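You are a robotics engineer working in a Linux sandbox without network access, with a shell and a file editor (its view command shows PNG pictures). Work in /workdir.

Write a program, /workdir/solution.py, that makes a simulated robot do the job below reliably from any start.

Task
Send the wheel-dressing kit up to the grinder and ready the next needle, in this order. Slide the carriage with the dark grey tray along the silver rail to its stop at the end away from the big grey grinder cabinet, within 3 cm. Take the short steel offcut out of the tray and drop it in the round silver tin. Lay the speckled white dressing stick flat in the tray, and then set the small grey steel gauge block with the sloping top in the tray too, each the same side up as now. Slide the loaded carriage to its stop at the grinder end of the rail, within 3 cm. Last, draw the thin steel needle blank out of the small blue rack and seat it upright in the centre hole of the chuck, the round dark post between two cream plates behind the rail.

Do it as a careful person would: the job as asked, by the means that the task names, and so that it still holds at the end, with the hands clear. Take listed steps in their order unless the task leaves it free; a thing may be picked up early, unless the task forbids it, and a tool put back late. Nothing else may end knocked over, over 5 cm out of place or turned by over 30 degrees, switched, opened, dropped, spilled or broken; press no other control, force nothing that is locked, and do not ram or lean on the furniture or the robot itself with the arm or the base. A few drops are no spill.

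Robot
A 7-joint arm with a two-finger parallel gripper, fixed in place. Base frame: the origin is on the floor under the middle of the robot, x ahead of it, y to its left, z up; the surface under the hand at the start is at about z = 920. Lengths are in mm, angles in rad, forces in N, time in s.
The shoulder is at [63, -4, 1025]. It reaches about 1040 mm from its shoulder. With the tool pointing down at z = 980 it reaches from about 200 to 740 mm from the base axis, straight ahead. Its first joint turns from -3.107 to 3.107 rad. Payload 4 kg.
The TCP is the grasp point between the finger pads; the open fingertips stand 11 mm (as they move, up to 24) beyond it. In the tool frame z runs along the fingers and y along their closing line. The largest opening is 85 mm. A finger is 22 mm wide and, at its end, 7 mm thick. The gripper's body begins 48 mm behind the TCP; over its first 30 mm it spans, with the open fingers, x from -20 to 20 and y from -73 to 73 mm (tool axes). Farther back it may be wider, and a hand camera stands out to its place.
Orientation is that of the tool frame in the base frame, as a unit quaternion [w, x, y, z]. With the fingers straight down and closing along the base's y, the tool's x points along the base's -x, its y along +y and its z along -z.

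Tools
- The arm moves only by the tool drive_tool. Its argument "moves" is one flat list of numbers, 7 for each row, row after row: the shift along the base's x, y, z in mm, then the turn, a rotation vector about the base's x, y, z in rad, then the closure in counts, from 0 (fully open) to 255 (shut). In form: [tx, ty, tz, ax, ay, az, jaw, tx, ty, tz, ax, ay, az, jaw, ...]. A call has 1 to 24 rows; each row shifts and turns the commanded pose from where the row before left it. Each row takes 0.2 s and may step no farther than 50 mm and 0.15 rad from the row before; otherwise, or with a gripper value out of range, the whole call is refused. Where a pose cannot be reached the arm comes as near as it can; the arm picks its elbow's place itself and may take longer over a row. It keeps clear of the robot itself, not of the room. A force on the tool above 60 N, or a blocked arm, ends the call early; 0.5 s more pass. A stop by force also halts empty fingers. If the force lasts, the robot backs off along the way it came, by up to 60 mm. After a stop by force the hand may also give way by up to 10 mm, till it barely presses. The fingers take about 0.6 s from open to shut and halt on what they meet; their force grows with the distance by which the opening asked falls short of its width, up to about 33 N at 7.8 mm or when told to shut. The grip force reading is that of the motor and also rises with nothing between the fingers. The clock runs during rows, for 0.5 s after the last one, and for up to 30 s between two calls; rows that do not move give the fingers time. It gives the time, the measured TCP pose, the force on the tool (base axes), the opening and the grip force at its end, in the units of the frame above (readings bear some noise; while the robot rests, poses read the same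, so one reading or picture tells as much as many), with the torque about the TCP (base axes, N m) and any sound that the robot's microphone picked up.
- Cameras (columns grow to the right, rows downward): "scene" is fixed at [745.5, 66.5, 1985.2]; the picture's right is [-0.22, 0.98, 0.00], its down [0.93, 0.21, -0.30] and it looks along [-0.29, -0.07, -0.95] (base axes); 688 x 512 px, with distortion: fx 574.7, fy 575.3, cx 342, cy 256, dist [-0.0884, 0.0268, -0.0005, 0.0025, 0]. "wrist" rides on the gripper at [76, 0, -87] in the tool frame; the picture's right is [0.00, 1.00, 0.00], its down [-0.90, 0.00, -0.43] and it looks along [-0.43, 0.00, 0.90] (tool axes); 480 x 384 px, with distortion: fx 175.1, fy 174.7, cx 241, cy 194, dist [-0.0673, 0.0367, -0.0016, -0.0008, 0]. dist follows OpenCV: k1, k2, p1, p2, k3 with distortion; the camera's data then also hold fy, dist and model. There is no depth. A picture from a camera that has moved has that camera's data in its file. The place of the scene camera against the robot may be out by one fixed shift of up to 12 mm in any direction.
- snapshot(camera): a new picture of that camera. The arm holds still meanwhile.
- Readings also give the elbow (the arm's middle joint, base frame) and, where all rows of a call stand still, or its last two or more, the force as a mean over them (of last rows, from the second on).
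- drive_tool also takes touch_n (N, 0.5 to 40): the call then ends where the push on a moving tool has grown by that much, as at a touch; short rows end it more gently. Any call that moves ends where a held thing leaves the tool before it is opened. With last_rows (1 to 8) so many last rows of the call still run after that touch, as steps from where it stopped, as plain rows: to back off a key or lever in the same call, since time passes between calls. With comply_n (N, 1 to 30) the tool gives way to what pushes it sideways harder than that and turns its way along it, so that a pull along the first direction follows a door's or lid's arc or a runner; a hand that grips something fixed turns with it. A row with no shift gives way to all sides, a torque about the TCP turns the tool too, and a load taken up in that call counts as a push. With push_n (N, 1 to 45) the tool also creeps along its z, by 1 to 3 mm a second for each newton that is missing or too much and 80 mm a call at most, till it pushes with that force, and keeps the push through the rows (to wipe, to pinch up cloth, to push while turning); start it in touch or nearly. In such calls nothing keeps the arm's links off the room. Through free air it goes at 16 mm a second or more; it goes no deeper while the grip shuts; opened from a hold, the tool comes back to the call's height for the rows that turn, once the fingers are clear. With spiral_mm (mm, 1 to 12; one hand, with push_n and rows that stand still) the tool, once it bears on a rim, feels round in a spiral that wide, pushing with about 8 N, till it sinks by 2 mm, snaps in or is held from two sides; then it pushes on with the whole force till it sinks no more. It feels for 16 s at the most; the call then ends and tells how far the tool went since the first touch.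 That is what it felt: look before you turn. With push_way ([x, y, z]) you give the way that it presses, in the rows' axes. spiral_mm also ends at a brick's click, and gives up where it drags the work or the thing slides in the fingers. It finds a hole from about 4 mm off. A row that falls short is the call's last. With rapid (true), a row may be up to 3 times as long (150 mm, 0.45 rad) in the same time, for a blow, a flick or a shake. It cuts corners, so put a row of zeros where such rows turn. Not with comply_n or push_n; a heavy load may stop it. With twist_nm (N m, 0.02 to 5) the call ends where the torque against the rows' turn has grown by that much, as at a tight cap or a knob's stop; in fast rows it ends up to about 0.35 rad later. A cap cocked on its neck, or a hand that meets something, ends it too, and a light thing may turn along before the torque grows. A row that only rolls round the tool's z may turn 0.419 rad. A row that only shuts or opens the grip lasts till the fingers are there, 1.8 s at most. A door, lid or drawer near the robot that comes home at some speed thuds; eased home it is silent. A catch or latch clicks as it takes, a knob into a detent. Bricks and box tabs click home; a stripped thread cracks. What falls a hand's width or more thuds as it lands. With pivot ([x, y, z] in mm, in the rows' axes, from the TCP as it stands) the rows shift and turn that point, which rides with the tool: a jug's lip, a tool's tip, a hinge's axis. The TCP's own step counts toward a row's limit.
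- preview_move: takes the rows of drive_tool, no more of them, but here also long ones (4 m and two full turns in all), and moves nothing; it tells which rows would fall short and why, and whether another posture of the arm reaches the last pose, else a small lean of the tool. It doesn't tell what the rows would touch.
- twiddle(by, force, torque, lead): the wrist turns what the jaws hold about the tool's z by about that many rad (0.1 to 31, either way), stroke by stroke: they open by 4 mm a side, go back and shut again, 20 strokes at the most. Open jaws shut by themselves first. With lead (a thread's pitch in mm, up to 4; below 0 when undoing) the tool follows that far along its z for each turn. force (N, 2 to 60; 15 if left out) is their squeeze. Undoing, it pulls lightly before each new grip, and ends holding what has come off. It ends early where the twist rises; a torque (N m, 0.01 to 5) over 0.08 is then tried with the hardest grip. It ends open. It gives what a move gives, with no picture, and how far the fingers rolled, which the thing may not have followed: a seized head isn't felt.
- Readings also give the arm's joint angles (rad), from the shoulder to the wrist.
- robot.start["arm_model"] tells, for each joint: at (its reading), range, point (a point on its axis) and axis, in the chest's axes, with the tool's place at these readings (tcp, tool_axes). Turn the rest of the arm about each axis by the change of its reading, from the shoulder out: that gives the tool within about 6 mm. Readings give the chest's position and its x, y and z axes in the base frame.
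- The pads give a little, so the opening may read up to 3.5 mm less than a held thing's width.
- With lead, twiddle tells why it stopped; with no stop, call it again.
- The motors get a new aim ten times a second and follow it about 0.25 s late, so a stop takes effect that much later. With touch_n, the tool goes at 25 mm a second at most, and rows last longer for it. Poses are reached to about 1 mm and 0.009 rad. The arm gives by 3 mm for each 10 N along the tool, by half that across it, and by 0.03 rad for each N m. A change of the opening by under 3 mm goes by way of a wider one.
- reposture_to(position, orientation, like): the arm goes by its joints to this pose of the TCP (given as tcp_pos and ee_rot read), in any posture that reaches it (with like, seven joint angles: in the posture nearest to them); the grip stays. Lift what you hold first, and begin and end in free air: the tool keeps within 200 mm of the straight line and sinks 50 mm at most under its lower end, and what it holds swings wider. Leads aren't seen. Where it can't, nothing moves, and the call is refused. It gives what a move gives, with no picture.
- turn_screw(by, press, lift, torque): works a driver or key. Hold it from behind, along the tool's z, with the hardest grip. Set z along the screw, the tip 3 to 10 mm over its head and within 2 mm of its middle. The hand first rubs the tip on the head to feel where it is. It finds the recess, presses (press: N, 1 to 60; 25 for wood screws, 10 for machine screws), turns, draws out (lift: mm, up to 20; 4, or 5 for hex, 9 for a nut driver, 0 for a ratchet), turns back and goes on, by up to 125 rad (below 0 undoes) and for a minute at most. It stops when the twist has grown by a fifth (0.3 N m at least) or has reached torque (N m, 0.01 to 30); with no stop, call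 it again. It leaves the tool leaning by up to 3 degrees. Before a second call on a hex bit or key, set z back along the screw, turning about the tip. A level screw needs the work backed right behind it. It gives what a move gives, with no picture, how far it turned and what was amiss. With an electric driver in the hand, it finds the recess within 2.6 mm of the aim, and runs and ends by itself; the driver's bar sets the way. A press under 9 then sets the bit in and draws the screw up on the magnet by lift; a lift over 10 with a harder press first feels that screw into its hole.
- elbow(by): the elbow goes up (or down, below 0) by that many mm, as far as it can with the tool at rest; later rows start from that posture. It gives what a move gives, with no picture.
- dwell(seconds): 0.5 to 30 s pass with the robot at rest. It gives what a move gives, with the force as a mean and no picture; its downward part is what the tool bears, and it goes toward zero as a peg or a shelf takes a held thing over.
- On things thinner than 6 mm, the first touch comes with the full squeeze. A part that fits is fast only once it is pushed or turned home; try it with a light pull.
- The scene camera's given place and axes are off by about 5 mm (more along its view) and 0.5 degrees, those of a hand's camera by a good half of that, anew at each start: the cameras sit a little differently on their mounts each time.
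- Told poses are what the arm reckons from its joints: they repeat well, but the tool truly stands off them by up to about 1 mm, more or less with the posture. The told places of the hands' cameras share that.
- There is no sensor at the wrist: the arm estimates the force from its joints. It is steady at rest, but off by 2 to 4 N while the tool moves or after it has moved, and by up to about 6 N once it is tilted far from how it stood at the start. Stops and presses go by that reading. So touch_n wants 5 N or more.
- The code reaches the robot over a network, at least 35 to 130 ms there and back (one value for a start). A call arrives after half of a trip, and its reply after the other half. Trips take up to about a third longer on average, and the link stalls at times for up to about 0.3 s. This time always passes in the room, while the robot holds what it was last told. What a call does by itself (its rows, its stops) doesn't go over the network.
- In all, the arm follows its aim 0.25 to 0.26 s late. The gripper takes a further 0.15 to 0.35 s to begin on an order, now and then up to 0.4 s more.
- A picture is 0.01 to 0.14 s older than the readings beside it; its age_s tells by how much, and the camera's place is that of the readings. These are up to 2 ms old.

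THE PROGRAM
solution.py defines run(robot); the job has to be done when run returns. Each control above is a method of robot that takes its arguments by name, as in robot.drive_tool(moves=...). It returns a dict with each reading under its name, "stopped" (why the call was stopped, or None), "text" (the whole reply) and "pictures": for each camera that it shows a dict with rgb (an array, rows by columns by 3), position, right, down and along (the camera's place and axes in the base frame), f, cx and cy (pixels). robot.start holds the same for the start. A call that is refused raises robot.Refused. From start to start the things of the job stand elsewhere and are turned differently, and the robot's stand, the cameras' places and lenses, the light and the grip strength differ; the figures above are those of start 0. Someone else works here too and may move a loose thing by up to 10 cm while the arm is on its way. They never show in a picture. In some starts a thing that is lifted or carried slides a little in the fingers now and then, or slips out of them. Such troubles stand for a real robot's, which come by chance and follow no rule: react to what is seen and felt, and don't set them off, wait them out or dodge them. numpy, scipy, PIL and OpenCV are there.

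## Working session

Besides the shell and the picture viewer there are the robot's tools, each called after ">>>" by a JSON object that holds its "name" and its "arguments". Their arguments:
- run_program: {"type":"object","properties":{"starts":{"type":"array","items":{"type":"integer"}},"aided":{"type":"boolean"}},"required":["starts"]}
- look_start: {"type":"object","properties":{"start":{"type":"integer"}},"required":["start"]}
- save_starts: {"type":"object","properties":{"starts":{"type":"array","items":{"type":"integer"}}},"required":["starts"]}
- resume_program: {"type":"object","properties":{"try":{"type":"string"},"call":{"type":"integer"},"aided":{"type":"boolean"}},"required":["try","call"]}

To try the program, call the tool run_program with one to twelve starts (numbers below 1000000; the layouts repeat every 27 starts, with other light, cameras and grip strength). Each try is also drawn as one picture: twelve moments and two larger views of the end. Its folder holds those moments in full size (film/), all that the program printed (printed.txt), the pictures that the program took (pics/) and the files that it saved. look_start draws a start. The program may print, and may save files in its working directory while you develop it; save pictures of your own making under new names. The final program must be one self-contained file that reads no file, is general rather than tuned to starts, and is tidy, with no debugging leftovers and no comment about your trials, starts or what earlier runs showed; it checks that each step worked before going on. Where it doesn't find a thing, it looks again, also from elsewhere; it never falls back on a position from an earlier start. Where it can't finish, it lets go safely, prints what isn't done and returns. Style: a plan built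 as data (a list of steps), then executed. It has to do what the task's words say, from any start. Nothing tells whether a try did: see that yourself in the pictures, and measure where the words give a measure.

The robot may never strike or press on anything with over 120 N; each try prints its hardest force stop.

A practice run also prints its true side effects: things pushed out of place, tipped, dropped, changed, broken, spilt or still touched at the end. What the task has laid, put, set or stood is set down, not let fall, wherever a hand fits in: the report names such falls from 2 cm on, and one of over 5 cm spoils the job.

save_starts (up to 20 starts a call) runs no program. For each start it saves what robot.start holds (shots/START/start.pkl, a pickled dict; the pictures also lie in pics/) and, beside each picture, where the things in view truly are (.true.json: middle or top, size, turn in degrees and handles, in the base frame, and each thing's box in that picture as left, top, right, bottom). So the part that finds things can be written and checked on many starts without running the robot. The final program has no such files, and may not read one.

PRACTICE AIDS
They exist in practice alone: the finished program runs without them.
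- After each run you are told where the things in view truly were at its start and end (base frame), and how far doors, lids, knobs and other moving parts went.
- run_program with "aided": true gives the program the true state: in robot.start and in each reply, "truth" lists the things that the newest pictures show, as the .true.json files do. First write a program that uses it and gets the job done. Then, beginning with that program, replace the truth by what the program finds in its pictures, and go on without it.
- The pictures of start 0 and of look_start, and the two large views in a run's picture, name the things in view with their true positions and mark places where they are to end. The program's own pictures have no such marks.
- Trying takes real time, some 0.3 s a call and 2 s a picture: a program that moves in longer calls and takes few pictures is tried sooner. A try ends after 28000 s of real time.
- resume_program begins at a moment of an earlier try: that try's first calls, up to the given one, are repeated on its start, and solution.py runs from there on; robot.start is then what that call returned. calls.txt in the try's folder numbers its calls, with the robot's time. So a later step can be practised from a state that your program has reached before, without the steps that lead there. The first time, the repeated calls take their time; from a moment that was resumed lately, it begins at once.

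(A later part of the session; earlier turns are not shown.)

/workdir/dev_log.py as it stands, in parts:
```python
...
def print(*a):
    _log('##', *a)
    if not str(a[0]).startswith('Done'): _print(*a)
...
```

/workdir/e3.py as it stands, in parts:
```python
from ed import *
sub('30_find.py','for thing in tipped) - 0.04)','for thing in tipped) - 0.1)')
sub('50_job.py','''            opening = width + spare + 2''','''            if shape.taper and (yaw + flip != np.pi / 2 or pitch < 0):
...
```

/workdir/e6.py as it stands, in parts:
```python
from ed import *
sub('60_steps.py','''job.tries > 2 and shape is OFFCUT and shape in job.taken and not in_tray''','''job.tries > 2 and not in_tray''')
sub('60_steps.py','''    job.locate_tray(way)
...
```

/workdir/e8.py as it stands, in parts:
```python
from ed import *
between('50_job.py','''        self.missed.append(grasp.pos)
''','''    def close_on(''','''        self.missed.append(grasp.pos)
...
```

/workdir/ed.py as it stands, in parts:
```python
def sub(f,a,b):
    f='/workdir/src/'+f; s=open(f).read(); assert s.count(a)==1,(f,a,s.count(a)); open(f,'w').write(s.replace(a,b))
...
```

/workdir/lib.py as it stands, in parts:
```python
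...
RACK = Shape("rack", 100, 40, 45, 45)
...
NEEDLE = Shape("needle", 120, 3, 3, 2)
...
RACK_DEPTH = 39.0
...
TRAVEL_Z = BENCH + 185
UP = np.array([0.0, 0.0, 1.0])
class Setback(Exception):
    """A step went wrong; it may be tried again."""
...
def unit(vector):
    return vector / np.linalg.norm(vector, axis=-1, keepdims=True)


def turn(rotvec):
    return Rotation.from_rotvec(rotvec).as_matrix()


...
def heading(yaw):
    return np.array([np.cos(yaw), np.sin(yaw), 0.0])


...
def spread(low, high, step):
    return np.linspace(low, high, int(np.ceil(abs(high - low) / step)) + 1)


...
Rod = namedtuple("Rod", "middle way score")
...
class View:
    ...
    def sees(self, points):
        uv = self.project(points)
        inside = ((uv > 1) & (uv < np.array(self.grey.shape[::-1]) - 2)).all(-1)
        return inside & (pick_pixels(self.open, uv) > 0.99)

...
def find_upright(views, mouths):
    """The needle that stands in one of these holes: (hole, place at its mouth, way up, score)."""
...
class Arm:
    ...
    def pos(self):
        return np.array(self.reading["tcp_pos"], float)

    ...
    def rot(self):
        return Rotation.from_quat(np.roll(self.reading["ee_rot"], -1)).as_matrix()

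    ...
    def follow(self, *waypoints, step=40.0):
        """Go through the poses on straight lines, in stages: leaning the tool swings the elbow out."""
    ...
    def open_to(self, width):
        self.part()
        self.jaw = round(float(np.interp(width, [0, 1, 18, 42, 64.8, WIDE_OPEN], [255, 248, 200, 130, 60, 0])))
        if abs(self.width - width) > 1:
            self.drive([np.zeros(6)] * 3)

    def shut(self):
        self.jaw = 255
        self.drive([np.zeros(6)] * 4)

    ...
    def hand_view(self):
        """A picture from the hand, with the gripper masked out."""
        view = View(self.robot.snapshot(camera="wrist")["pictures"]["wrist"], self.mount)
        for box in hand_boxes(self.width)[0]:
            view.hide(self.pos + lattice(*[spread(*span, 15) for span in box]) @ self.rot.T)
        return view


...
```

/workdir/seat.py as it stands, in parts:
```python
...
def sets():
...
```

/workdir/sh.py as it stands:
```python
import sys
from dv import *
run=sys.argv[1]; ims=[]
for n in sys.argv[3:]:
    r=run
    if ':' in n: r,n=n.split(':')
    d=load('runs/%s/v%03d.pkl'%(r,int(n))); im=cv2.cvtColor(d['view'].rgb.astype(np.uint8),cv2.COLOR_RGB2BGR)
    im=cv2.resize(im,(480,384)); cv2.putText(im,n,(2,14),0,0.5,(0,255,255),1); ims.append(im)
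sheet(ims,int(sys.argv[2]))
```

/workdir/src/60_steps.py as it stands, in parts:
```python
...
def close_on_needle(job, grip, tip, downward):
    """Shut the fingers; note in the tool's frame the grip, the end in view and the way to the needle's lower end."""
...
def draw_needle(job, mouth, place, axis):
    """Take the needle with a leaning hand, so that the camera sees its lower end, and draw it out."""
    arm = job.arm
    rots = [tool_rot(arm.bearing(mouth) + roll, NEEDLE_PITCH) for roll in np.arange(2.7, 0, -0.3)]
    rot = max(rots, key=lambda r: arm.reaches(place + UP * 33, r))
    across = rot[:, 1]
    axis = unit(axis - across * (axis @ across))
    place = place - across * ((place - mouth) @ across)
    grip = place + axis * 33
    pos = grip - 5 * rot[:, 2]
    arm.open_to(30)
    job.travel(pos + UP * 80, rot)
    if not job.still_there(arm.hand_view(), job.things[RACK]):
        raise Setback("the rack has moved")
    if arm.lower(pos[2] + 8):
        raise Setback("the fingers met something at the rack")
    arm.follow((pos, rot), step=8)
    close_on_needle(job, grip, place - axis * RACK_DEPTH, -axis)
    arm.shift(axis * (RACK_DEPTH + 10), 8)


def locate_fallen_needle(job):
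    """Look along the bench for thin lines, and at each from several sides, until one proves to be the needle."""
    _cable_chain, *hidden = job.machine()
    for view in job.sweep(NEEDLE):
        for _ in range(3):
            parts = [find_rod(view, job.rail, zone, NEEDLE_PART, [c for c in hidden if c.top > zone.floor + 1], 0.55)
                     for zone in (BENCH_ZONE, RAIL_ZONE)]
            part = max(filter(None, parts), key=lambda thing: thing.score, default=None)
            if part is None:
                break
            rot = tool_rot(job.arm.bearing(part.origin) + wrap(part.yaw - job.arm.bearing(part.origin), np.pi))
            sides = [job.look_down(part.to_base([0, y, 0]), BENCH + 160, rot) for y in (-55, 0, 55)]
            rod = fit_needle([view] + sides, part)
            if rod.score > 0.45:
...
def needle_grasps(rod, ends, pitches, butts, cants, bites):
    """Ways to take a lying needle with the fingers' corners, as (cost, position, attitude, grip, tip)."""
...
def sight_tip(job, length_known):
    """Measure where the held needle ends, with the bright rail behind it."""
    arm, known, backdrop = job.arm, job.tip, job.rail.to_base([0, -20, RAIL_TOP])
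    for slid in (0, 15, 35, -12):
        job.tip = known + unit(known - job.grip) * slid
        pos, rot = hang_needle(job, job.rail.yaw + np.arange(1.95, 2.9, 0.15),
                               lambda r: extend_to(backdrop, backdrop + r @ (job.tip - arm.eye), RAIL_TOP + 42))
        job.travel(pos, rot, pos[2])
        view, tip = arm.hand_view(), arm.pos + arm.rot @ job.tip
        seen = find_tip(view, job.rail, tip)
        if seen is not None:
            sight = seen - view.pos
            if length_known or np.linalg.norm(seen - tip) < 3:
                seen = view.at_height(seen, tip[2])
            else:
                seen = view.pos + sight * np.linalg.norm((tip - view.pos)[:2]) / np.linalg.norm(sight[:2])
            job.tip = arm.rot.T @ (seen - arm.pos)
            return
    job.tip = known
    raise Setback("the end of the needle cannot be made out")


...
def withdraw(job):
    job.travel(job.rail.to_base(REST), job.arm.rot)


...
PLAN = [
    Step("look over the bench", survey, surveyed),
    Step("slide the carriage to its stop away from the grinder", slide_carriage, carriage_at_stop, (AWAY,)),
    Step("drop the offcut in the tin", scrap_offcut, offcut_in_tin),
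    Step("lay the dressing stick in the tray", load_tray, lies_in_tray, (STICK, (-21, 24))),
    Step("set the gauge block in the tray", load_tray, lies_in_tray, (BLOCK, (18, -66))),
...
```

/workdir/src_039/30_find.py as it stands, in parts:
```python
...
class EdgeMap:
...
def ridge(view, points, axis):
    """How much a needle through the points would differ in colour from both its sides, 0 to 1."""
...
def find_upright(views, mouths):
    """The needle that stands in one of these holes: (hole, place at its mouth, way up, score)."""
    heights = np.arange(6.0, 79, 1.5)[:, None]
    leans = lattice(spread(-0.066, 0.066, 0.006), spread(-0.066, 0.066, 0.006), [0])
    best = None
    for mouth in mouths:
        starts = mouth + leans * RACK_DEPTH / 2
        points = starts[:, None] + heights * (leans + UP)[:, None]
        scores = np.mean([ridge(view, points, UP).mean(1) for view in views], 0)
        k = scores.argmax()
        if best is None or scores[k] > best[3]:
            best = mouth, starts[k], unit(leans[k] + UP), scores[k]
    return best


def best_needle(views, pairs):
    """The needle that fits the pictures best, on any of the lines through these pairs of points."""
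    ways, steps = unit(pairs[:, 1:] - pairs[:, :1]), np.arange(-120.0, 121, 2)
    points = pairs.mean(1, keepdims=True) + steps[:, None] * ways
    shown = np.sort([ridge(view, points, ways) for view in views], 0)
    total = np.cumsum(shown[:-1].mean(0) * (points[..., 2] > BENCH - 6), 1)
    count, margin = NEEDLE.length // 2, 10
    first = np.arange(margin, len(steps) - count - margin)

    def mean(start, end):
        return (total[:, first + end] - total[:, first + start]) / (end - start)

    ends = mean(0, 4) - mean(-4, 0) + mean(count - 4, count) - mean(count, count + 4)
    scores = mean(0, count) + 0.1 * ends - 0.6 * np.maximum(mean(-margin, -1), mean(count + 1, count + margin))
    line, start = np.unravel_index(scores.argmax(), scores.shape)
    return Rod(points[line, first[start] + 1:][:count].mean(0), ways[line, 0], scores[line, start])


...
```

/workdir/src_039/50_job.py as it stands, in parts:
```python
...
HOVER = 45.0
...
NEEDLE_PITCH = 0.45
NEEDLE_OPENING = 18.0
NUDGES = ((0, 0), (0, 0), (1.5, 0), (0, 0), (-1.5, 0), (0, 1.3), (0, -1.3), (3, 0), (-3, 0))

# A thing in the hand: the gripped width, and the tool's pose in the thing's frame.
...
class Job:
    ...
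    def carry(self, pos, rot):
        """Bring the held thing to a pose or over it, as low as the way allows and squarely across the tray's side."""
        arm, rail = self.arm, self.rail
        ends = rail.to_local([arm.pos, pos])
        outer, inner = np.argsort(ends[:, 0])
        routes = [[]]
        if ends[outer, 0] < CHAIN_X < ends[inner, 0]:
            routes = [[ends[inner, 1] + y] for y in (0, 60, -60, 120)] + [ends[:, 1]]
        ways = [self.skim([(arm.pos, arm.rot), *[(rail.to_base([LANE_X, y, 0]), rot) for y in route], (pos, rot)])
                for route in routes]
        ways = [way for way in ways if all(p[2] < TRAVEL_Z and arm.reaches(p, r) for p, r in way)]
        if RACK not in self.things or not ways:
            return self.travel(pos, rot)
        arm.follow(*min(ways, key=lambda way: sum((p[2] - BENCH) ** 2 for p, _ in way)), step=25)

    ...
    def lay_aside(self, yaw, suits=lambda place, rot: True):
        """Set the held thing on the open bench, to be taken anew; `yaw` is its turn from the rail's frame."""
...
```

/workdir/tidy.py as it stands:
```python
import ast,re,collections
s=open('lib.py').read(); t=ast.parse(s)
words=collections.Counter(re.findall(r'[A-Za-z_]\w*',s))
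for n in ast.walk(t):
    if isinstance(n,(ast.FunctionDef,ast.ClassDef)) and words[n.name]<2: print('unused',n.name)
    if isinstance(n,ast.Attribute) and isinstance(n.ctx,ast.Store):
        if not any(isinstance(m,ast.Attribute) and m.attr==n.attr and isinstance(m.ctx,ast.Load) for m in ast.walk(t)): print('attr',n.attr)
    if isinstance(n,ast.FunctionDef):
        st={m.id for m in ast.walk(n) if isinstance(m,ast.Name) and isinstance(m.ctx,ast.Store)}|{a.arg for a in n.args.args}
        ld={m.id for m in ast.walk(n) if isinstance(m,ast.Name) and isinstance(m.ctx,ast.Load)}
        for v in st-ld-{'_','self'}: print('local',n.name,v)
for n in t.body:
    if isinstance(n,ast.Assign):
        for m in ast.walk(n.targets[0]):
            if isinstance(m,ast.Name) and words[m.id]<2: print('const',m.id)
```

```bash
cd /workdir && python3 - <<'E'
from ed import *
sub('30_find.py','''        scores = np.mean([ridge(view, points, UP).mean(1) for view in views], 0)
''','''        in_sight = np.maximum(sum(view.sees(points).sum(1) for view in views), len(heights))
        scores = sum(ridge(view, points, UP).sum(1) for view in views) / in_sight
''')
sub('30_find.py','''def best_needle(views, pairs):''','''def needle_at_mouth(view, mouth, axis):
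    """Whether a needle shows just over this hole of the rack."""
    aside = np.outer(spread(-5, 5, 0.5), unit(np.cross(mouth - view.pos, axis)))
    return ridge(view, mouth + aside[:, None] + np.outer(spread(7, 14, 1), axis), axis).mean(1).max() > 0.35


def best_needle(views, pairs):''')
sub('60_steps.py','''    close_on_needle(job, grip, place - axis * RACK_DEPTH, -axis)
    arm.shift(axis * (RACK_DEPTH + 10), 8)
''','''    close_on_needle(job, grip, place - axis * RACK_DEPTH, -axis)
    pull_clear(job, place, axis)


def pull_clear(job, place, axis):
    """Draw the needle up until it is seen to be clear of the rack; if it has slid far, stand it back."""
    arm = job.arm
    for lift in (RACK_DEPTH + DRAWN_GAP, DRAWN_GAP):
        arm.shift(axis * lift, 8)
        if not needle_at_mouth(arm.hand_view(), place, axis):
            return
        job.tip = job.tip + job.downward * DRAWN_GAP
    arm.shift(-axis * RACK_DEPTH, 2.0, touch=6)
    arm.open_to(30)
    arm.shift(UP * HOVER)
    raise Setback("the needle slid in the fingers and did not come out of the rack")
''')
sub('60_steps.py','''    job.tip = known
    raise Setback("the end of the needle cannot be made out")
''','''    lay_needle_down(job)
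    raise Setback("the end of the needle is not where it should hang")


def lay_needle_down(job):
    """Lay a needle that has swung in the fingers on the open bench, which presses it flat."""
    arm, lying = job.arm, Rod(UP * NEEDLE.width / 2, heading(0), 1.0)
    _, pos, rot, *_ = next(needle_grasps(lying, [1], [0.7], [35], [0], [NEEDLE.width / 2]))
    withdraw(job)
    arm.held = arm.held._replace(pos=pos, rot=rot)
    job.lay_aside(np.pi / 2)
''')
sub('50_job.py','''NEEDLE_OPENING = 18.0
''','''NEEDLE_OPENING = 18.0
DRAWN_GAP = 22.0
''')
sub('50_job.py','''        if RACK not in self.things or not ways:''','''        if RACK not in self.things or not ways or arm.pos[2] > TRAVEL_Z + HOVER:''')
E
cat > dev_swing.py <<'E'
PLAN[1:6] = []
_nam = needle_at_mouth
def needle_at_mouth(view, mouth, axis):
    aside = np.outer(spread(-5, 5, 0.5), unit(np.cross(mouth - view.pos, axis)))
    print('mouth', ridge(view, mouth + aside[:, None] + np.outer(spread(7, 14, 1), axis), axis).mean(1).max().round(2))
    return _nam(view, mouth, axis)
_pc = pull_clear; _once = []
def pull_clear(job, place, axis):
    arm = job.arm
    if _once: return _pc(job, place, axis)
    _once.append(1)
    mode = int(abs(arm.mount[0]) * 1000) % 4
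    print('MODE', mode)
    if mode in (0, 1):
        s = (20, 55)[mode]; held = arm.held
        arm.open_to(9); arm.shift(axis * s, 8); arm.shut(); arm.held = held._replace(width=arm.width)
        sh = arm.shift; first = [1]
        def shift(d, *a, **k):
            if first: first.pop(); d = d - axis * s
            return sh(d, *a, **k)
        arm.shift = shift
    else:
        a = 0.4 if mode == 2 else -0.45
        g = arm.pos + arm.rot @ job.grip; rot = turn(arm.rot[:, 1] * a) @ arm.rot
        held = arm.held; arm.open_to(9); arm.follow((g - rot @ job.grip, rot)); arm.shut(); arm.held = held
    return _pc(job, place, axis)
E
python3 build.py dev_log.py dev_swing.py && python3 tidy.py; cat dev_drop.py | head -20
```

```text
local lies_in_tray _wish
local locate_fallen_needle _cable_chain
ATTEMPTS = 6
PLAN = PLAN[:2] + PLAN[3:]
_drive = Arm.drive; _once = []
def _drive2(s, steps, **k):
    if s.held and s.held.shape is NEEDLE and not _once and np.linalg.norm(np.sum(steps, 0)[:2]) > 60:
        _once.append(1); rng = np.random.default_rng(int(abs(s.robot.start['tcp_pos'][1]) * 10) + int(s.robot.start['pictures']['scene']['position'][2] * 10))
        n = rng.integers(len(steps) - 2); steps = steps[:n + 5]
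        s.reading = s.robot.drive_tool(moves=[float(v) for i, st in enumerate(steps[:24]) for v in (*st, 255 if i < n else 225)])
        _print('DROP at', s.pos); s.shut()
    return _drive(s, steps, **k)
Arm.drive = _drive2
```

>>> {"name": "run_program", "arguments": {"starts": [2000,2002,2004,2005,2006,2007], "aided": true}}

```text
start 2000: the program ran to its end; ended at 123 s after 70 calls; force stops 0; side effects: none; picture: runs/041_start2000/film.png
truly, at the start (base frame, mm): shuttle carriage middle [583.0, -100.0, 978.0], slid to 250.0 (shut 0.0, open 600.0); steel offcut middle [580.0, -120.0, 986.0], turned 0.0 degrees; scrap tin middle [451.0, -137.0, 945.0], turned 16.0 degrees; white dressing stick middle [444.0, 212.0, 932.0], turned -108.0 degrees; shuttle tray top [581.0, -100.0, 984.0], turned -90.0 degrees; angle gauge block middle [428.0, 393.0, 932.0], turned -85.0 degrees; needle blank middle [366.0, 62.0, 986.0], turned -90.0 degrees; index chuck bore top [685.0, 167.0, 1000.0], turned -90.0 degrees; blue needle rack middle [400.0, 64.0, 942.0], turned 0.0 degrees; needle pallet middle [710.0, -21.0, 1176.0], turned -90.0 degrees; needle pallet middle [711.0, -22.0, 1196.0], turned -90.0 degrees; needle pallet middle [710.0, -22.0, 1135.0], turned -90.0 degrees; needle pallet middle [711.0, -21.0, 1114.0], turned -91.0 degrees; needle pallet middle [710.0, -23.0, 1094.0], turned -90.0 degrees; needle pallet middle [711.0, -22.0, 1073.0], turned -90.0 degrees; needle pallet middle [710.0, -21.0, 1053.0], turned -90.0 degrees
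truly, at the end (base frame, mm): shuttle carriage middle [583.0, -100.0, 978.0], slid to 250.0 (shut 0.0, open 600.0); steel offcut middle [580.0, -120.0, 986.0], turned 0.0 degrees; scrap tin middle [451.0, -137.0, 945.0], turned 16.0 degrees; white dressing stick middle [444.0, 212.0, 932.0], turned -108.0 degrees; shuttle tray top [581.0, -100.0, 984.0], turned -90.0 degrees; angle gauge block middle [428.0, 393.0, 932.0], turned -85.0 degrees; needle blank middle [687.0, 166.0, 1059.0], turned -86.0 degrees; index chuck bore top [685.0, 167.0, 1000.0], turned -90.0 degrees; blue needle rack middle [400.0, 64.0, 942.0], turned 0.0 degrees; index chuck middle [685.0, 167.0, 1006.0], turned to 0.0 degrees (shut 0.0, open 240.0); needle pallet middle [710.0, -21.0, 1176.0], turned -90.0 degrees; needle pallet middle [710.0, -22.0, 1135.0], turned -90.0 degrees; needle pallet middle [711.0, -23.0, 1155.0], turned -89.0 degrees; needle pallet middle [711.0, -22.0, 1196.0], turned -90.0 degrees; needle pallet middle [711.0, -21.0, 1114.0], turned -91.0 degrees; needle pallet middle [710.0, -23.0, 1094.0], turned -90.0 degrees
truly, parts that move: shuttle carriage slides from 0 (shut) to 600 (open) mm: 250 at the start, 250 to 250 on the way, 250 at the end; index chuck turns from 0 (shut) to 240 (open) degrees: 0 at the start, 0 to 0 on the way, 0 at the end; white index wheel turns from 0 (shut) to 240 (open) degrees: 0 at the start, 0 to 0 on the way, 0 at the end
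MODE 0
mouth 0.58
mouth 0.16

start 2002: the program ran to its end; ended at 127 s after 74 calls; force stops 0; side effects: none; picture: runs/041_start2002/film.png
truly, at the start (base frame, mm): shuttle carriage middle [583.0, -100.0, 978.0], slid to 250.0 (shut 0.0, open 600.0); steel offcut middle [580.0, -120.0, 986.0], turned 0.0 degrees; scrap tin middle [426.0, -40.0, 945.0], turned 10.0 degrees; white dressing stick middle [307.0, 295.0, 932.0], turned -92.0 degrees; shuttle tray top [581.0, -100.0, 984.0], turned -90.0 degrees; angle gauge block middle [477.0, 345.0, 932.0], turned -85.0 degrees; index chuck bore top [685.0, 167.0, 1000.0], turned -90.0 degrees; blue needle rack middle [400.0, 54.0, 942.0], turned 0.0 degrees; needle pallet middle [711.0, -22.0, 1196.0], turned -90.0 degrees; needle pallet middle [710.0, -21.0, 1176.0], turned -90.0 degrees; needle pallet middle [710.0, -22.0, 1135.0], turned -90.0 degrees; needle pallet middle [711.0, -21.0, 1114.0], turned -91.0 degrees; needle pallet middle [710.0, -23.0, 1094.0], turned -90.0 degrees; needle pallet middle [711.0, -22.0, 1073.0], turned -90.0 degrees; needle pallet middle [710.0, -21.0, 1053.0], turned -90.0 degrees; index chuck middle [685.0, 167.0, 1006.0], turned to 0.0 degrees (shut 0.0, open 240.0)
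truly, at the end (base frame, mm): shuttle carriage middle [583.0, -100.0, 978.0], slid to 250.0 (shut 0.0, open 600.0); steel offcut middle [580.0, -120.0, 986.0], turned 0.0 degrees; scrap tin middle [426.0, -40.0, 945.0], turned 10.0 degrees; white dressing stick middle [307.0, 295.0, 932.0], turned -92.0 degrees; shuttle tray top [581.0, -100.0, 984.0], turned -90.0 degrees; angle gauge block middle [477.0, 345.0, 932.0], turned -85.0 degrees; needle blank middle [684.0, 168.0, 1059.0], turned -86.0 degrees; index chuck bore top [685.0, 167.0, 1000.0], turned -90.0 degrees; blue needle rack middle [400.0, 54.0, 942.0], turned 0.0 degrees; index chuck middle [685.0, 167.0, 1006.0], turned to 0.0 degrees (shut 0.0, open 240.0); needle pallet middle [710.0, -21.0, 1176.0], turned -90.0 degrees; needle pallet middle [710.0, -22.0, 1135.0], turned -90.0 degrees; needle pallet middle [711.0, -23.0, 1155.0], turned -89.0 degrees; needle pallet middle [711.0, -22.0, 1196.0], turned -90.0 degrees; needle pallet middle [711.0, -21.0, 1114.0], turned -91.0 degrees; white index wheel middle [654.0, 368.0, 975.0], turned to 0.0 degrees (shut 0.0, open 240.0)
truly, parts that move: shuttle carriage slides from 0 (shut) to 600 (open) mm: 250 at the start, 250 to 250 on the way, 250 at the end; index chuck turns from 0 (shut) to 240 (open) degrees: 0 at the start, 0 to 0 on the way, 0 at the end; white index wheel turns from 0 (shut) to 240 (open) degrees: 0 at the start, 0 to 0 on the way, 0 at the end
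look over the bench: the arm did not get where it was sent
MODE 0
mouth 0.65
mouth 0.12

start 2004: the program ran to its end; ended at 152 s after 91 calls; force stops 0; side effects: none; picture: runs/041_start2004/film.png
truly, at the start (base frame, mm): shuttle carriage middle [583.0, -150.0, 978.0], slid to 250.0 (shut 0.0, open 600.0); steel offcut middle [580.0, -170.0, 986.0], turned 0.0 degrees; scrap tin middle [351.0, -3.0, 945.0], turned 104.0 degrees; white dressing stick middle [346.0, 313.0, 932.0], turned -160.0 degrees; shuttle tray top [581.0, -150.0, 984.0], turned -90.0 degrees; angle gauge block middle [469.0, 544.0, 932.0], turned 119.0 degrees; needle blank middle [366.0, 109.0, 986.0], turned -90.0 degrees; index chuck bore top [685.0, 117.0, 1000.0], turned -90.0 degrees; blue needle rack middle [400.0, 111.0, 942.0], turned 0.0 degrees; index chuck middle [685.0, 117.0, 1006.0], turned to 0.0 degrees (shut 0.0, open 240.0); needle pallet middle [711.0, -72.0, 1196.0], turned -90.0 degrees; needle pallet middle [710.0, -71.0, 1176.0], turned -90.0 degrees; needle pallet middle [711.0, -73.0, 1155.0], turned -89.0 degrees; needle pallet middle [710.0, -72.0, 1135.0], turned -90.0 degrees; needle pallet middle [711.0, -71.0, 1114.0], turned -91.0 degrees; needle pallet middle [710.0, -73.0, 1094.0], turned -90.0 degrees
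truly, at the end (base frame, mm): shuttle carriage middle [583.0, -150.0, 978.0], slid to 250.0 (shut 0.0, open 600.0); steel offcut middle [580.0, -170.0, 986.0], turned 0.0 degrees; scrap tin middle [351.0, -3.0, 945.0], turned 104.0 degrees; white dressing stick middle [346.0, 313.0, 932.0], turned -160.0 degrees; shuttle tray top [581.0, -150.0, 984.0], turned -90.0 degrees; angle gauge block middle [469.0, 544.0, 932.0], turned 119.0 degrees; needle blank middle [684.0, 117.0, 1059.0], turned -100.0 degrees; index chuck bore top [685.0, 117.0, 1000.0], turned -90.0 degrees; blue needle rack middle [401.0, 114.0, 942.0], turned -3.0 degrees; index chuck middle [685.0, 117.0, 1006.0], turned to 0.0 degrees (shut 0.0, open 240.0); needle pallet middle [710.0, -71.0, 1176.0], turned -90.0 degrees; needle pallet middle [710.0, -72.0, 1135.0], turned -90.0 degrees; needle pallet middle [711.0, -73.0, 1155.0], turned -89.0 degrees; needle pallet middle [711.0, -72.0, 1196.0], turned -90.0 degrees; needle pallet middle [711.0, -71.0, 1114.0], turned -91.0 degrees; white index wheel middle [654.0, 318.0, 975.0], turned to 0.0 degrees (shut 0.0, open 240.0)
truly, parts that move: shuttle carriage slides from 0 (shut) to 600 (open) mm: 250 at the start, 250 to 250 on the way, 250 at the end; index chuck turns from 0 (shut) to 240 (open) degrees: 0 at the start, 0 to 0 on the way, 0 at the end; white index wheel turns from 0 (shut) to 240 (open) degrees: 0 at the start, 0 to 0 on the way, 0 at the end
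MODE 1
mouth 0.63
mouth 0.63
seat the needle in the chuck: the needle slid in the fingers and did not come out of the rack
mouth 0.08

start 2005: the program ran to its end; ended at 143 s after 91 calls; force stops 0; side effects: none; picture: runs/041_start2005/film.png
truly, at the start (base frame, mm): shuttle carriage middle [533.0, -100.0, 978.0], slid to 250.0 (shut 0.0, open 600.0); steel offcut middle [530.0, -120.0, 986.0], turned 0.0 degrees; scrap tin middle [395.0, 33.0, 945.0], turned -84.0 degrees; white dressing stick middle [379.0, 335.0, 932.0], turned 39.0 degrees; shuttle tray top [531.0, -100.0, 984.0], turned -90.0 degrees; angle gauge block middle [283.0, 193.0, 932.0], turned 167.0 degrees; needle blank middle [316.0, 124.0, 986.0], turned -90.0 degrees; index chuck bore top [635.0, 167.0, 1000.0], turned -90.0 degrees; blue needle rack middle [350.0, 126.0, 942.0], turned 0.0 degrees; index chuck middle [635.0, 167.0, 1006.0], turned to 0.0 degrees (shut 0.0, open 240.0); needle pallet middle [660.0, -21.0, 1176.0], turned -91.0 degrees; needle pallet middle [661.0, -22.0, 1196.0], turned -90.0 degrees; white index wheel middle [604.0, 368.0, 975.0], turned to 0.0 degrees (shut 0.0, open 240.0); needle pallet middle [661.0, -23.0, 1155.0], turned -90.0 degrees; needle pallet middle [660.0, -22.0, 1135.0], turned -90.0 degrees; needle pallet middle [661.0, -21.0, 1114.0], turned -91.0 degrees
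truly, at the end (base frame, mm): shuttle carriage middle [533.0, -100.0, 978.0], slid to 250.0 (shut 0.0, open 600.0); steel offcut middle [530.0, -120.0, 986.0], turned 0.0 degrees; scrap tin middle [395.0, 33.0, 945.0], turned -84.0 degrees; white dressing stick middle [379.0, 335.0, 932.0], turned 39.0 degrees; shuttle tray top [531.0, -100.0, 984.0], turned -90.0 degrees; angle gauge block middle [283.0, 193.0, 932.0], turned 167.0 degrees; needle blank middle [637.0, 166.0, 1059.0], turned -101.0 degrees; index chuck bore top [635.0, 167.0, 1000.0], turned -90.0 degrees; blue needle rack middle [350.0, 126.0, 942.0], turned 0.0 degrees; index chuck middle [635.0, 167.0, 1006.0], turned to 0.0 degrees (shut 0.0, open 240.0); needle pallet middle [660.0, -21.0, 1176.0], turned -91.0 degrees; needle pallet middle [660.0, -22.0, 1135.0], turned -90.0 degrees; needle pallet middle [661.0, -23.0, 1155.0], turned -90.0 degrees; needle pallet middle [661.0, -22.0, 1196.0], turned -90.0 degrees; needle pallet middle [661.0, -21.0, 1114.0], turned -91.0 degrees; needle pallet middle [660.0, -23.0, 1094.0], turned -90.0 degrees
truly, parts that move: shuttle carriage slides from 0 (shut) to 600 (open) mm: 250 at the start, 250 to 250 on the way, 250 at the end; index chuck turns from 0 (shut) to 240 (open) degrees: 0 at the start, 0 to 0 on the way, 0 at the end; white index wheel turns from 0 (shut) to 240 (open) degrees: 0 at the start, 0 to 0 on the way, 0 at the end
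MODE 1
mouth 0.68
mouth 0.63
seat the needle in the chuck: the needle slid in the fingers and did not come out of the rack
mouth 0.18

start 2006: the program ran to its end; ended at 169 s after 108 calls; force stops 1, the hardest at 62 N; side effects: pallet tipped; pallet tipped; pallet tipped; pallet tipped; pallet tipped; pallet tipped; picture: runs/041_start2006/film.png
truly, at the start (base frame, mm): shuttle carriage middle [583.0, -50.0, 978.0], slid to 250.0 (shut 0.0, open 600.0); steel offcut middle [580.0, -70.0, 986.0], turned 0.0 degrees; scrap tin middle [313.0, 128.0, 945.0], turned -176.0 degrees; white dressing stick middle [403.0, 329.0, 932.0], turned 145.0 degrees; shuttle tray top [581.0, -50.0, 984.0], turned -90.0 degrees; angle gauge block middle [442.0, 491.0, 932.0], turned 11.0 degrees; needle blank middle [410.0, 148.0, 986.0], turned -90.0 degrees; index chuck bore top [685.0, 217.0, 1000.0], turned -90.0 degrees; speed switch middle [165.0, -323.0, 1100.0], turned to 0.0 degrees (shut 0.0, open 90.0); mode switch middle [165.0, -323.0, 1000.0], turned to 0.0 degrees (shut 0.0, open 90.0); coolant switch middle [66.0, -286.0, 1100.0], turned to 0.0 degrees (shut 0.0, open 90.0); needle pallet middle [710.0, 29.0, 1176.0], turned -91.0 degrees; needle pallet middle [711.0, 28.0, 1196.0], turned -90.0 degrees; needle pallet middle [711.0, 27.0, 1155.0], turned -90.0 degrees; needle pallet middle [710.0, 28.0, 1135.0], turned -90.0 degrees; sponge middle [716.0, -250.0, 936.0]
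truly, at the end (base frame, mm): shuttle carriage middle [583.0, -48.0, 978.0], slid to 252.6 (shut 0.0, open 600.0); steel offcut middle [580.0, -68.0, 986.0], turned 0.0 degrees; scrap tin middle [313.0, 128.0, 945.0], turned -176.0 degrees; white dressing stick middle [403.0, 329.0, 932.0], turned 145.0 degrees; shuttle tray top [581.0, -48.0, 984.0], turned -90.0 degrees; angle gauge block middle [442.0, 491.0, 932.0], turned 11.0 degrees; needle blank middle [409.0, 150.0, 967.0], turned -91.0 degrees; index chuck bore top [685.0, 217.0, 1000.0], turned -69.0 degrees; blue needle rack middle [447.0, 150.0, 942.0], turned 0.0 degrees; index chuck middle [685.0, 217.0, 1006.0], turned to 21.0 degrees (shut 0.0, open 240.0); white index wheel middle [654.0, 418.0, 975.0], turned to 21.0 degrees (shut 0.0, open 240.0); needle pallet middle [723.0, 21.0, 1012.0], turned -93.0 degrees; needle pallet middle [728.0, 9.0, 1032.0], turned -95.0 degrees; needle pallet middle [710.0, 26.0, 971.0], turned -89.0 degrees; needle pallet middle [721.0, 18.0, 992.0], turned -94.0 degrees; needle pallet middle [711.0, 27.0, 951.0], turned -90.0 degrees
truly, parts that move: shuttle carriage slides from 0 (shut) to 600 (open) mm: 250 at the start, 250 to 252.6 on the way, 252.6 at the end; speed switch turns from 0 (shut) to 90 (open) degrees: 0 at the start, 0 to 0 on the way, 0 at the end; mode switch turns from 0 (shut) to 90 (open) degrees: 0 at the start, 0 to 0 on the way, 0 at the end; coolant switch turns from 0 (shut) to 90 (open) degrees: 0 at the start, 0 to 0 on the way, 0 at the end; stop button slides from 0 (shut) to 4 (open) mm: -0 at the start, -0 to -0 on the way, -0 at the end; start button slides from 0 (shut) to 4 (open) mm: -0 at the start, -0 to -0 on the way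, -0 at the end; index chuck turns from 0 (shut) to 240 (open) degrees: 0 at the start, 0 to 26.7 on the way, 21 at the end; white index wheel turns from 0 (shut) to 240 (open) degrees: 0 at the start, 0 to 21 on the way, 21 at the end
MODE 2
mouth 0.11
TIGHT -64.0 [ 682.1  217.8 1091.4] [ 687.96  -56.37 1039.75]
seat the needle in the chuck: the arm did not get where it was sent
TIGHT -64.0 [ 687.8   40.4 1075.2] [ 687.96  -56.37 1039.75]
seat the needle in the chuck: the arm did not get where it was sent
TIGHT -64.0 [ 689.1  -48.6 1102.2] [ 687.96  -56.37 1039.75]
seat the needle in the chuck: the arm did not get where it was sent
TIGHT -64.0 [ 688.4  -57.  1083.9] [ 687.96  -56.37 1039.75]
seat the needle in the chuck: the arm did not get where it was sent
TIGHT -64.0 [ 687.6  -56.3 1084.7] [ 687.96  -56.37 1039.75]
seat the needle in the chuck: the arm did not get where it was sent
TIGHT -64.0 [ 688.3  -56.4 1085.3] [ 687.96  -56.37 1039.75]
seat the needle in the chuck: the arm did not get where it was sent
TIGHT -64.0 [ 687.8  -56.4 1084.6] [ 687.96  -56.37 1039.75]
seat the needle in the chuck: the arm did not get where it was sent
TIGHT -64.0 [ 687.9  -56.4 1084.2] [ 687.96  -56.37 1039.75]
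seat the needle in the chuck: the arm did not get where it was sent
TIGHT -64.0 [ 687.7  -55.9 1085.4] [ 687.96  -56.37 1039.75]
seat the needle in the chuck: the arm did not get where it was sent
TIGHT -64.0 [ 688.   -56.9 1084.7] [ 687.96  -56.37 1039.75]
seat the needle in the chuck: the arm did not get where it was sent
TIGHT -63.9 [ 688.5  -55.9 1084.4] [ 408.4  150.  1105. ]
Not done: seat the needle in the chuck; take the hand away

start 2007: the program ran to its end; ended at 305 s after 200 calls; force stops 0; side effects: none; picture: runs/041_start2007/film.png
truly, at the start (base frame, mm): shuttle carriage middle [533.0, -100.0, 978.0], slid to 250.0 (shut 0.0, open 600.0); steel offcut middle [530.0, -120.0, 986.0], turned 0.0 degrees; scrap tin middle [265.0, -173.0, 945.0], turned 16.0 degrees; white dressing stick middle [312.0, 68.0, 932.0], turned -6.0 degrees; shuttle tray top [531.0, -100.0, 984.0], turned -90.0 degrees; angle gauge block middle [388.0, 436.0, 932.0], turned 81.0 degrees; needle blank middle [316.0, 139.0, 986.0], turned -90.0 degrees; index chuck bore top [635.0, 167.0, 1000.0], turned -90.0 degrees; blue needle rack middle [350.0, 141.0, 942.0], turned 0.0 degrees; index chuck middle [635.0, 167.0, 1006.0], turned to 0.0 degrees (shut 0.0, open 240.0); white index wheel middle [604.0, 368.0, 975.0], turned to 0.0 degrees (shut 0.0, open 240.0); needle pallet middle [660.0, -21.0, 1176.0], turned -91.0 degrees; needle pallet middle [661.0, -22.0, 1196.0], turned -90.0 degrees; needle pallet middle [661.0, -23.0, 1155.0], turned -90.0 degrees; needle pallet middle [660.0, -22.0, 1135.0], turned -90.0 degrees; needle pallet middle [661.0, -21.0, 1114.0], turned -91.0 degrees
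truly, at the end (base frame, mm): shuttle carriage middle [533.0, -100.0, 978.0], slid to 250.0 (shut 0.0, open 600.0); steel offcut middle [530.0, -120.0, 986.0], turned 0.0 degrees; scrap tin middle [265.0, -173.0, 945.0], turned 16.0 degrees; white dressing stick middle [312.0, 68.0, 932.0], turned -6.0 degrees; shuttle tray top [531.0, -100.0, 984.0], turned -90.0 degrees; angle gauge block middle [388.0, 436.0, 932.0], turned 81.0 degrees; needle blank middle [641.0, 156.0, 1041.0], turned -102.0 degrees; index chuck bore top [635.0, 167.0, 1000.0], turned -90.0 degrees; blue needle rack middle [350.0, 141.0, 942.0], turned 0.0 degrees; index chuck middle [635.0, 167.0, 1006.0], turned to 0.1 degrees (shut 0.0, open 240.0); needle pallet middle [660.0, -21.0, 1176.0], turned -91.0 degrees; needle pallet middle [660.0, -22.0, 1135.0], turned -90.0 degrees; needle pallet middle [661.0, -23.0, 1155.0], turned -90.0 degrees; needle pallet middle [661.0, -22.0, 1196.0], turned -90.0 degrees; needle pallet middle [661.0, -21.0, 1114.0], turned -91.0 degrees; needle pallet middle [660.0, -23.0, 1094.0], turned -90.0 degrees
truly, parts that move: shuttle carriage slides from 0 (shut) to 600 (open) mm: 250 at the start, 250 to 250 on the way, 250 at the end; index chuck turns from 0 (shut) to 240 (open) degrees: 0 at the start, 0 to 0.1 on the way, 0.1 at the end; white index wheel turns from 0 (shut) to 240 (open) degrees: 0 at the start, 0 to 0.1 on the way, 0.1 at the end; speed switch turns from 0 (shut) to 90 (open) degrees: 0 at the start, 0 to 0 on the way, 0 at the end; coolant switch turns from 0 (shut) to 90 (open) degrees: 0 at the start, 0 to 0 on the way, 0 at the end; mode switch turns from 0 (shut) to 90 (open) degrees: 0 at the start, 0 to 0 on the way, 0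 at the end; stop button slides from 0 (shut) to 4 (open) mm: -0 at the start, -0 to -0 on the way, -0 at the end; start button slides from 0 (shut) to 4 (open) mm: -0 at the start, -0 to -0 on the way, -0 at the end
MODE 2
mouth 0.02
seat the needle in the chuck: the check failed
seat the needle in the chuck: the hand does not fit around the needle
ELBOW 176 [168.1, -249.0, 1346.0]
ELBOW 178 [187.0, -266.9, 1325.0]
ELBOW 179 [192.1, -281.1, 1309.0]
ELBOW 180 [192.2, -282.1, 1308.0]
ELBOW 181 [192.2, -282.1, 1308.0]
ELBOW 182 [191.3, -284.0, 1307.1]
seat the needle in the chuck: the fingers did not close on the needle
ELBOW 183 [191.2, -283.9, 1305.9]
ELBOW 184 [174.1, -271.0, 1326.2]
```

```bash
cd /workdir && cat ctx.sh; ./ctx.sh 041_start2006 MODE 1 34 | cut -c1-170; echo; grep -n "find_upright\|sight_tip\|^##\|fit_needle" runs/041_start2007/log.txt | grep -v ELBOW | cut -c1-200; echo; head -16 runs/041_start2002/log.txt | cut -c1-220
```

```text
#!/bin/bash
# ctx.sh run pattern before after max
grep -m ${5:-9} -B$3 -A$4 "$2" runs/$1/log.txt | sed -E "s/ +/ /g; s/q3 -?[0-9.]+ e \[[^]]*\]//; s/: the force on the tool.*//; s/'touch_n': //; s/array//g; s/np.float(64|32)//g; s/'name': 'needle blank', //; s/'size': \[[^]]*\], //; s/ t [0-9.]+ p//" | cut -c1-190
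 close_on_needle None tip [33.02 0.64 69.55] 
## MODE 2
30 drive 3 [0. 0. 0.] 225 [408.4, 150.0, 1002.9] F [-2.5, 0.1, 0.8] w 9.9  
31 drive 2 [ 1.4 -0.1 0.3] 225 [410.4, 150.3, 1003.8] F [-1.3, -0.9, 1.3] w 9.9  
32 drive 2 [ 0.1 -0.4 -0.4] 225 [409.6, 149.4, 1003.1] F [-2.1, 0.3, -1.0] w 9.9  
33 drive 4 [0. 0. 0.] 255 [409.6, 149.5, 1003.0] F [-2.2, 0.3, -0.6] w 3.1  
34 drive 8 [ 1.6 -0.1 61. ] 255 [411.3, 149.6, 1063.9] F [-0.8, -0.7, 2.1] w 3.1  
35 snap wrist (' blank', [412.0, 149.0, 1047.0], -90.0, 3)
## mouth 0.11
36 drive 8 [111. 60.7 17.1] 255 [522.9, 210.7, 1081.1] F [-1.2, -1.6, 1.1] w 3.1  
37 drive 4 [47. 25.6 -0.1] 255 [569.0, 236.6, 1080.2] F [-2.9, 0.0, -1.5] w 3.1  
38 snap wrist (' blank', [572.0, 229.0, 1065.0], -153.0, 22)
 find_tip None tip [33.02 0.64 69.55] 
39 drive 2 [ 2.6 -4.3 15.8] 255 [572.7, 231.7, 1096.3] F [-1.2, -0.9, 0.5] w 3.1  
40 snap wrist (' blank', [576.0, 224.0, 1081.0], -153.0, 21)
 find_tip None tip [39.86 0.61 82.9 ] 
41 drive 2 [ 0.6 -3.5 19.7] 255 [572.7, 228.4, 1115.6] F [-2.1, -0.8, 1.8] w 3.1  
42 snap wrist (' blank', [576.0, 221.0, 1101.0], -153.0, 22)
 find_tip None tip [ 48.98 0.56 100.7 ] 
43 drive 3 [ -4.4 11.9 -46.6] 255 [569.2, 240.2, 1069.3] F [-0.5, -0.2, 0.7] w 3.1  
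44 snap wrist (' blank', [572.0, 233.0, 1054.0], -153.0, 21)
 find_tip [ 573.31 230.19 1012.86] 
 sight_tip None tip [20.27 0.16 44.58] 
45 drive 9 [ 78.8 -15. 38.6] 255 [646.2, 225.7, 1106.6] F [-6.3, -1.1, 0.3] w 3.1  
46 drive 4 [35.6 -6.9 1.3] 255 [683.5, 218.6, 1110.0] F [-3.6, -0.9, 1.4] w 3.1  
47 snap wrist (' blank', [692.0, 216.0, 1094.0], -89.0, 25)
 find_bore None tip [20.27 0.16 44.58] 
48 drive 3 [-1.7 14.2 -2.1] 255 [681.2, 232.4, 1109.6] F [-2.2, -2.0, 4.7] w 3.1  
49 snap wrist (' blank', [689.0, 230.0, 1094.0], -88.0, 25)
 find_bore [ 684.52 218.02 1039. ] 
50 drive 5 [ 1.1 -14.4 -13.7] 255 [684.1, 220.0, 1104.3] F [1.7, 1.8, 13.5] w 3.1  
51 drive 3 [-2.4 -2.6 -8.4] 255 [680.5, 216.0, 1085.4] F [-3.6, -1.4, 0.1] w 3.1  
52 drive 3 [ 1.8 2. 10.5] 255 [682.7, 218.9, 1096.1] F [-3.7, 0.0, 0.4] w 3.1  
 aim_needle None tip [20.27 0.16 44.58] 
53 drive 20 [ 0. 0. -20.] 255 {6} [681.2, 218.4, 1083.8] F [-2.4, -1.4, 2.2] w 3.1  stopped in row 17
54 drive 6 [ 0. 0. -6.] 255 {6} [681.8, 218.0, 1082.6] F [-1.5, -0.7, 2.4] w 3.1  stopped in row 6

26:## Done: look over the bench
37:    find_upright 0.5336372738792783 
48:## MODE 2
55:## mouth 0.02
63:    sight_tip None tip [34.77  6.29 69.49] 
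92:    find_upright 0.3247827299943207 
93:## seat the needle in the chuck: the check failed
100:    find_upright 0.3180093051624947 
111:    find_upright 0.1817006610688709 
122:    find_upright 0.18269476598622847 
133:    fit_needle Rod(middle=array([358.3 , 114.98, 954.02]), way=array([ 1.  , -0.01, -0.06]), score=np.float32(0.3517717)) {'name': 'needle blank', 'centre': [641.0, 156.0, 1041.0], 'size': [3.0, 3
146:    fit_needle Rod(middle=array([361.63, 116.37, 922.44]), way=array([ 1.  , -0.01,  0.02]), score=np.float32(0.34566087)) {'name': 'needle blank', 'centre': [641.0, 156.0, 1041.0], 'size': [3.0, 
156:    fit_needle Rod(middle=array([324.2 ,  49.75, 926.8 ]), way=array([ 0.97, -0.12,  0.21]), score=np.float32(0.6167192)) {'name': 'needle blank', 'centre': [641.0, 156.0, 1041.0], 'size': [3.0, 3
157:## seat the needle in the chuck: the hand does not fit around the needle
164:    find_upright 0.32831079187527507 
175:    find_upright 0.18634840258124735 
186:    find_upright 0.18265970710183488 
196:    fit_needle Rod(middle=array([475.45, 112.99, 932.99]), way=array([ 0.01, -1.  , -0.07]), score=np.float32(0.3179424)) {'name': 'needle blank', 'centre': [641.0, 156.0, 1041.0], 'size': [3.0, 3
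207:    fit_needle Rod(middle=array([475.63, 222.09, 932.96]), way=array([ 0.02,  1.  , -0.09]), score=np.float32(0.26726636)) {'name': 'needle blank', 'centre': [641.0, 156.0, 1041.0], 'size': [3.0, 
219:    fit_needle Rod(middle=array([359.06, 116.4 , 921.14]), way=array([ 1.  , -0.  , -0.04]), score=np.float32(0.34653378)) {'name': 'needle blank', 'centre': [641.0, 156.0, 1041.0], 'size': [3.0, 
228:    fit_needle Rod(middle=array([324.54,  48.54, 934.83]), way=array([ 0.99, -0.08, -0.12]), score=np.float32(0.5487664)) {'name': 'needle blank', 'centre': [641.0, 156.0, 1041.0], 'size': [3.0, 3
248:## seat the needle in the chuck: the fingers did not close on the needle
262:    find_upright 0.37917802984064275 
269:    find_upright 0.3795237498240428 
270:## Done: seat the needle in the chuck
272:## Done: take the hand away

1 elbow 1 [0 0 0] 0 {'by': 300} t 2.1 p [369.3, 75.3, 1236.3] F [0.7, 0.7, -0.7] w 85.2 q3 1.813 e [  84  -14 1444] 
2 drive 2 [ 10.7   0.  -46.3] 0  t 3.0 p [379.3, 76.0, 1189.6] F [1.0, 0.4, 1.2] w 85.2 q3 1.84 e [  82  -10 1445] 
3 repos 1 [0 0 0] 0  t 8.6 p [379.8, 75.3, 1190.2] F [1.5, 0.0, 1.2] w 85.2 q3 1.988 e [  78    0 1445] 
4 snap wrist
5 snap scene
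6 drive 8 [  70.  -261.5  -25.2] 0  t 12.4 p [450.2, -187.0, 1164.8] F [1.4, -0.9, 0.2] w 85.2 q3 2.138 e [ 141 -106 1424] 
7 elbow 1 [0 0 0] 0 {'by': 300} t 13.7 p [449.7, -186.5, 1165.2] F [1.0, -0.5, 0.5] w 85.2 q3 2.339 e [ 143  -82 1429] 
8 snap wrist
9 drive 11 [  0.1 360.3  -0.2] 0  t 16.9 p [449.6, 173.1, 1165.2] F [1.1, -0.8, 0.9] w 85.2 q3 2.058 e [ 252   -1 1400] 
10 elbow 1 [0 0 0] 0 {'by': 300} t 17.8 p [449.6, 173.1, 1165.3] F [0.9, -0.6, 1.0] w 85.2 q3 2.058 e [ 252   -1 1400] 
11 snap wrist
12 drive 9 [ 18.8 312.8  -0.3] 0  t 19.4 p [450.9, 203.9, 1164.3] F [-0.4, 1.2, 1.0] w 85.2 q3 1.646 e [ 314   -8 1360] 
## look over the bench: the arm did not get where it was sent
13 elbow 1 [0 0 0] 0 {'by': 300} t 20.3 p [450.9, 204.0, 1164.4] F [0.2, 1.4, 1.0] w 85.2 q3 1.646 e [ 314   -8 1360] 
14 drive 2 [-70.9   0.   25.6] 0  t 21.3 p [380.3, 204.3, 1189.9] F [1.4, -0.5, -0.4] w 85.2 q3 1.698 e [ 242  -15 1403] 
15 repos 1 [0 0 0] 0  t 28.2 p [380.2, 203.8, 1190.4] F [-0.7, -0.1, -1.2] w 85.2 q3 -0.016 e [ 124   33 1439] 
```

```bash
cd /workdir && ./ctx.sh 041_start2006 "^54 drive" 0 32 | cut -c1-130; python3 - <<'E'
from seat import *
for run,n,old,vs,bore in sets():
    if old<.3: continue
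    views=[v for v,_ in vs]
    m,st,way,sc=find_upright(views,[bore])
    pts=st+np.arange(6,79,1.5)[:,None]*way
    print('%.2f:'%sc,*['%.2f'%(ridge(v,pts,UP).sum()/max(v.sees(pts).sum(),1)) for v in views],end=' | ')
E
python3 sh.py 041_start2006 4 38 40 42 44
```

```text
54 drive 6 [ 0. 0. -6.] 255 {6} [681.8, 218.0, 1082.6] F [-1.5, -0.7, 2.4] w 3.1  stopped in row 6
55 drive 4 [ 0. 0. 20.] 255 [682.2, 218.0, 1103.5] F [-2.2, 0.2, 0.2] w 3.1  
56 drive 4 [-0.8 0.2 -0.8] 255 [681.6, 218.1, 1102.6] F [-3.0, -0.2, -0.7] w 3.1  
57 snap wrist (' blank', [694.0, 215.0, 1088.0], -89.0, 45)
 find_bore None tip [23.53 0.15 36.95] 
58 drive 3 [-0.2 14.1 0.1] 255 [681.1, 232.3, 1102.7] F [-2.5, -0.5, 0.0] w 3.1  
59 snap wrist (' blank', [694.0, 230.0, 1088.0], -89.0, 45)
 find_bore [ 684.6 218.09 1039. ] 
60 drive 5 [ 0.3 -14. -12. ] 255 [680.5, 219.4, 1092.6] F [-3.5, 2.0, 4.6] w 3.1  
61 drive 1 [ 1.1 -1.1 -1.9] 255 [681.3, 218.8, 1091.5] F [-3.9, 3.3, 4.9] w 3.1  
62 drive 1 [ 0.3 -0.7 -0.8] 255 [681.8, 218.4, 1091.0] F [-5.3, 3.2, 4.1] w 3.1  
 aim_needle None tip [23.53 0.15 36.95] 
63 drive 20 [ 0. 0. -20.] 255 {6} [683.1, 215.8, 1073.3] F [-3.7, 0.4, 7.0] w 3.1  
64 drive 4 [ 0. 0. 20.] 255 [683.4, 215.8, 1088.7] F [-2.0, -0.9, -0.6] w 3.1  
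65 drive 3 [-1.8 1.3 6.6] 255 [681.1, 217.6, 1094.7] F [-3.2, -0.6, -0.3] w 3.1  
66 drive 3 [-1.4 0.9 0.6] 255 [680.1, 219.0, 1095.1] F [-3.1, 0.0, 0.3] w 3.1  
67 snap wrist (' blank', [696.0, 216.0, 1090.0], -85.0, 34)
 find_bore None tip [30.79 0.14 19.92] 
68 drive 3 [-0.4 13.5 0.2] 255 [679.9, 232.3, 1095.0] F [-3.9, -0.6, 0.2] w 3.1  
69 snap wrist (' blank', [696.0, 229.0, 1090.0], -85.0, 34)
 find_bore None tip [30.79 0.14 19.92] 
70 drive 4 [ 7.8 -21.8 15.3] 255 [687.4, 210.4, 1110.2] F [-4.0, 1.2, 0.1] w 3.1  
71 snap wrist (' blank', [703.0, 207.0, 1105.0], -85.0, 34)
 find_bore [ 683.97 218.19 1039. ] 
72 drive 8 [ -6.6 8.4 -26.8] 255 [683.1, 215.9, 1094.6] F [-1.2, -2.5, 12.6] w 3.1  
73 drive 4 [ -2.8 2.9 -11.3] 255 [677.0, 221.8, 1073.3] F [-5.0, 0.8, 2.2] w 3.1  
74 drive 3 [ 3.7 -3.2 10.1] 255 [682.4, 218.1, 1083.1] F [-3.4, 0.3, -1.7] w 3.1  
 aim_needle None tip [30.79 0.14 19.92] 
75 drive 20 [ 0. 0. -20.] 255 {6} [680.9, 218.2, 1076.9] F [-4.4, 0.6, 2.1] w 3.1  stopped in row 10
76 drive 6 [ 0. 0. -6.] 255 {6} [681.2, 217.8, 1075.1] F [-4.2, 0.7, 5.4] w 3.1  
77 drive 4 [ 0. 0. 20.] 255 [682.1, 217.8, 1091.4] F [-3.7, 0.3, -1.1] w 3.1  
## TIGHT -64.0 [ 682.1 217.8 1091.4] [ 687.96 -56.37 1039.75]
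78 drive 4 [ 2. -91.4 -17.2] 255 [683.5, 129.6, 1076.9] F [-2.7, 4.9, 4.2] w 3.1  
0.69: 0.74 0.74 0.55 | 0.61: 0.60 0.63 0.57 | 0.63: 0.66 0.72 0.52 | 0.56: 0.69 0.51 0.23 | 0.67: 0.71 0.69 0.47 | 0.66: 0.66 0.76 0.26 | 0.47: 0.40 0.58 0.33 | 0.63: 0.66 0.71 0.46 | 0.71: 0.72 0.74 0.60 | 0.72: 0.77 0.69 0.61 | 0.72: 0.74 0.73 0.60 | 0.68: 0.68 0.74 0.61 | 0.68: 0.68 0.74 0.47 | 0.74: 0.72 0.82 0.59 | 0.57: 0.48 0.73 0.50 | 0.64: 0.64 0.74 0.37 | 0.63: 0.68 0.74 0.46 | 0.49: 0.42 0.57 0.48 | 0.71: 0.76 0.75 0.50 | 0.57: 0.63 0.64 0.43 | 0.67: 0.68 0.74 0.42 | 0.65: 0.71 0.69 0.55 | 0.55: 0.52 0.54 0.63 | 0.67: 0.72 0.70 0.40 | 0.48: 0.38 0.64 0.31 | 0.57: 0.58 0.62 0.47 | 0.68: 0.66 0.74 0.48 | 0.67: 0.72 0.74 0.48 | 0.68: 0.75 0.75 0.49 | 0.64: 0.64 0.69 0.59 | 0.65: 0.68 0.68 0.51 | 0.70: 0.72 0.74 0.54 | 0.48: 0.47 0.49 0.47 | 0.55: 0.52 0.63 0.42 | 0.66: 0.65 0.67 0.60 | 0.65: 0.66 0.76 0.53 | 0.63: 0.52 0.73 0.62 | 0.65: 0.65 0.75 0.54 | 0.67: 0.66 0.71 0.53 | 0.70: 0.70 0.69 0.70 | 
```

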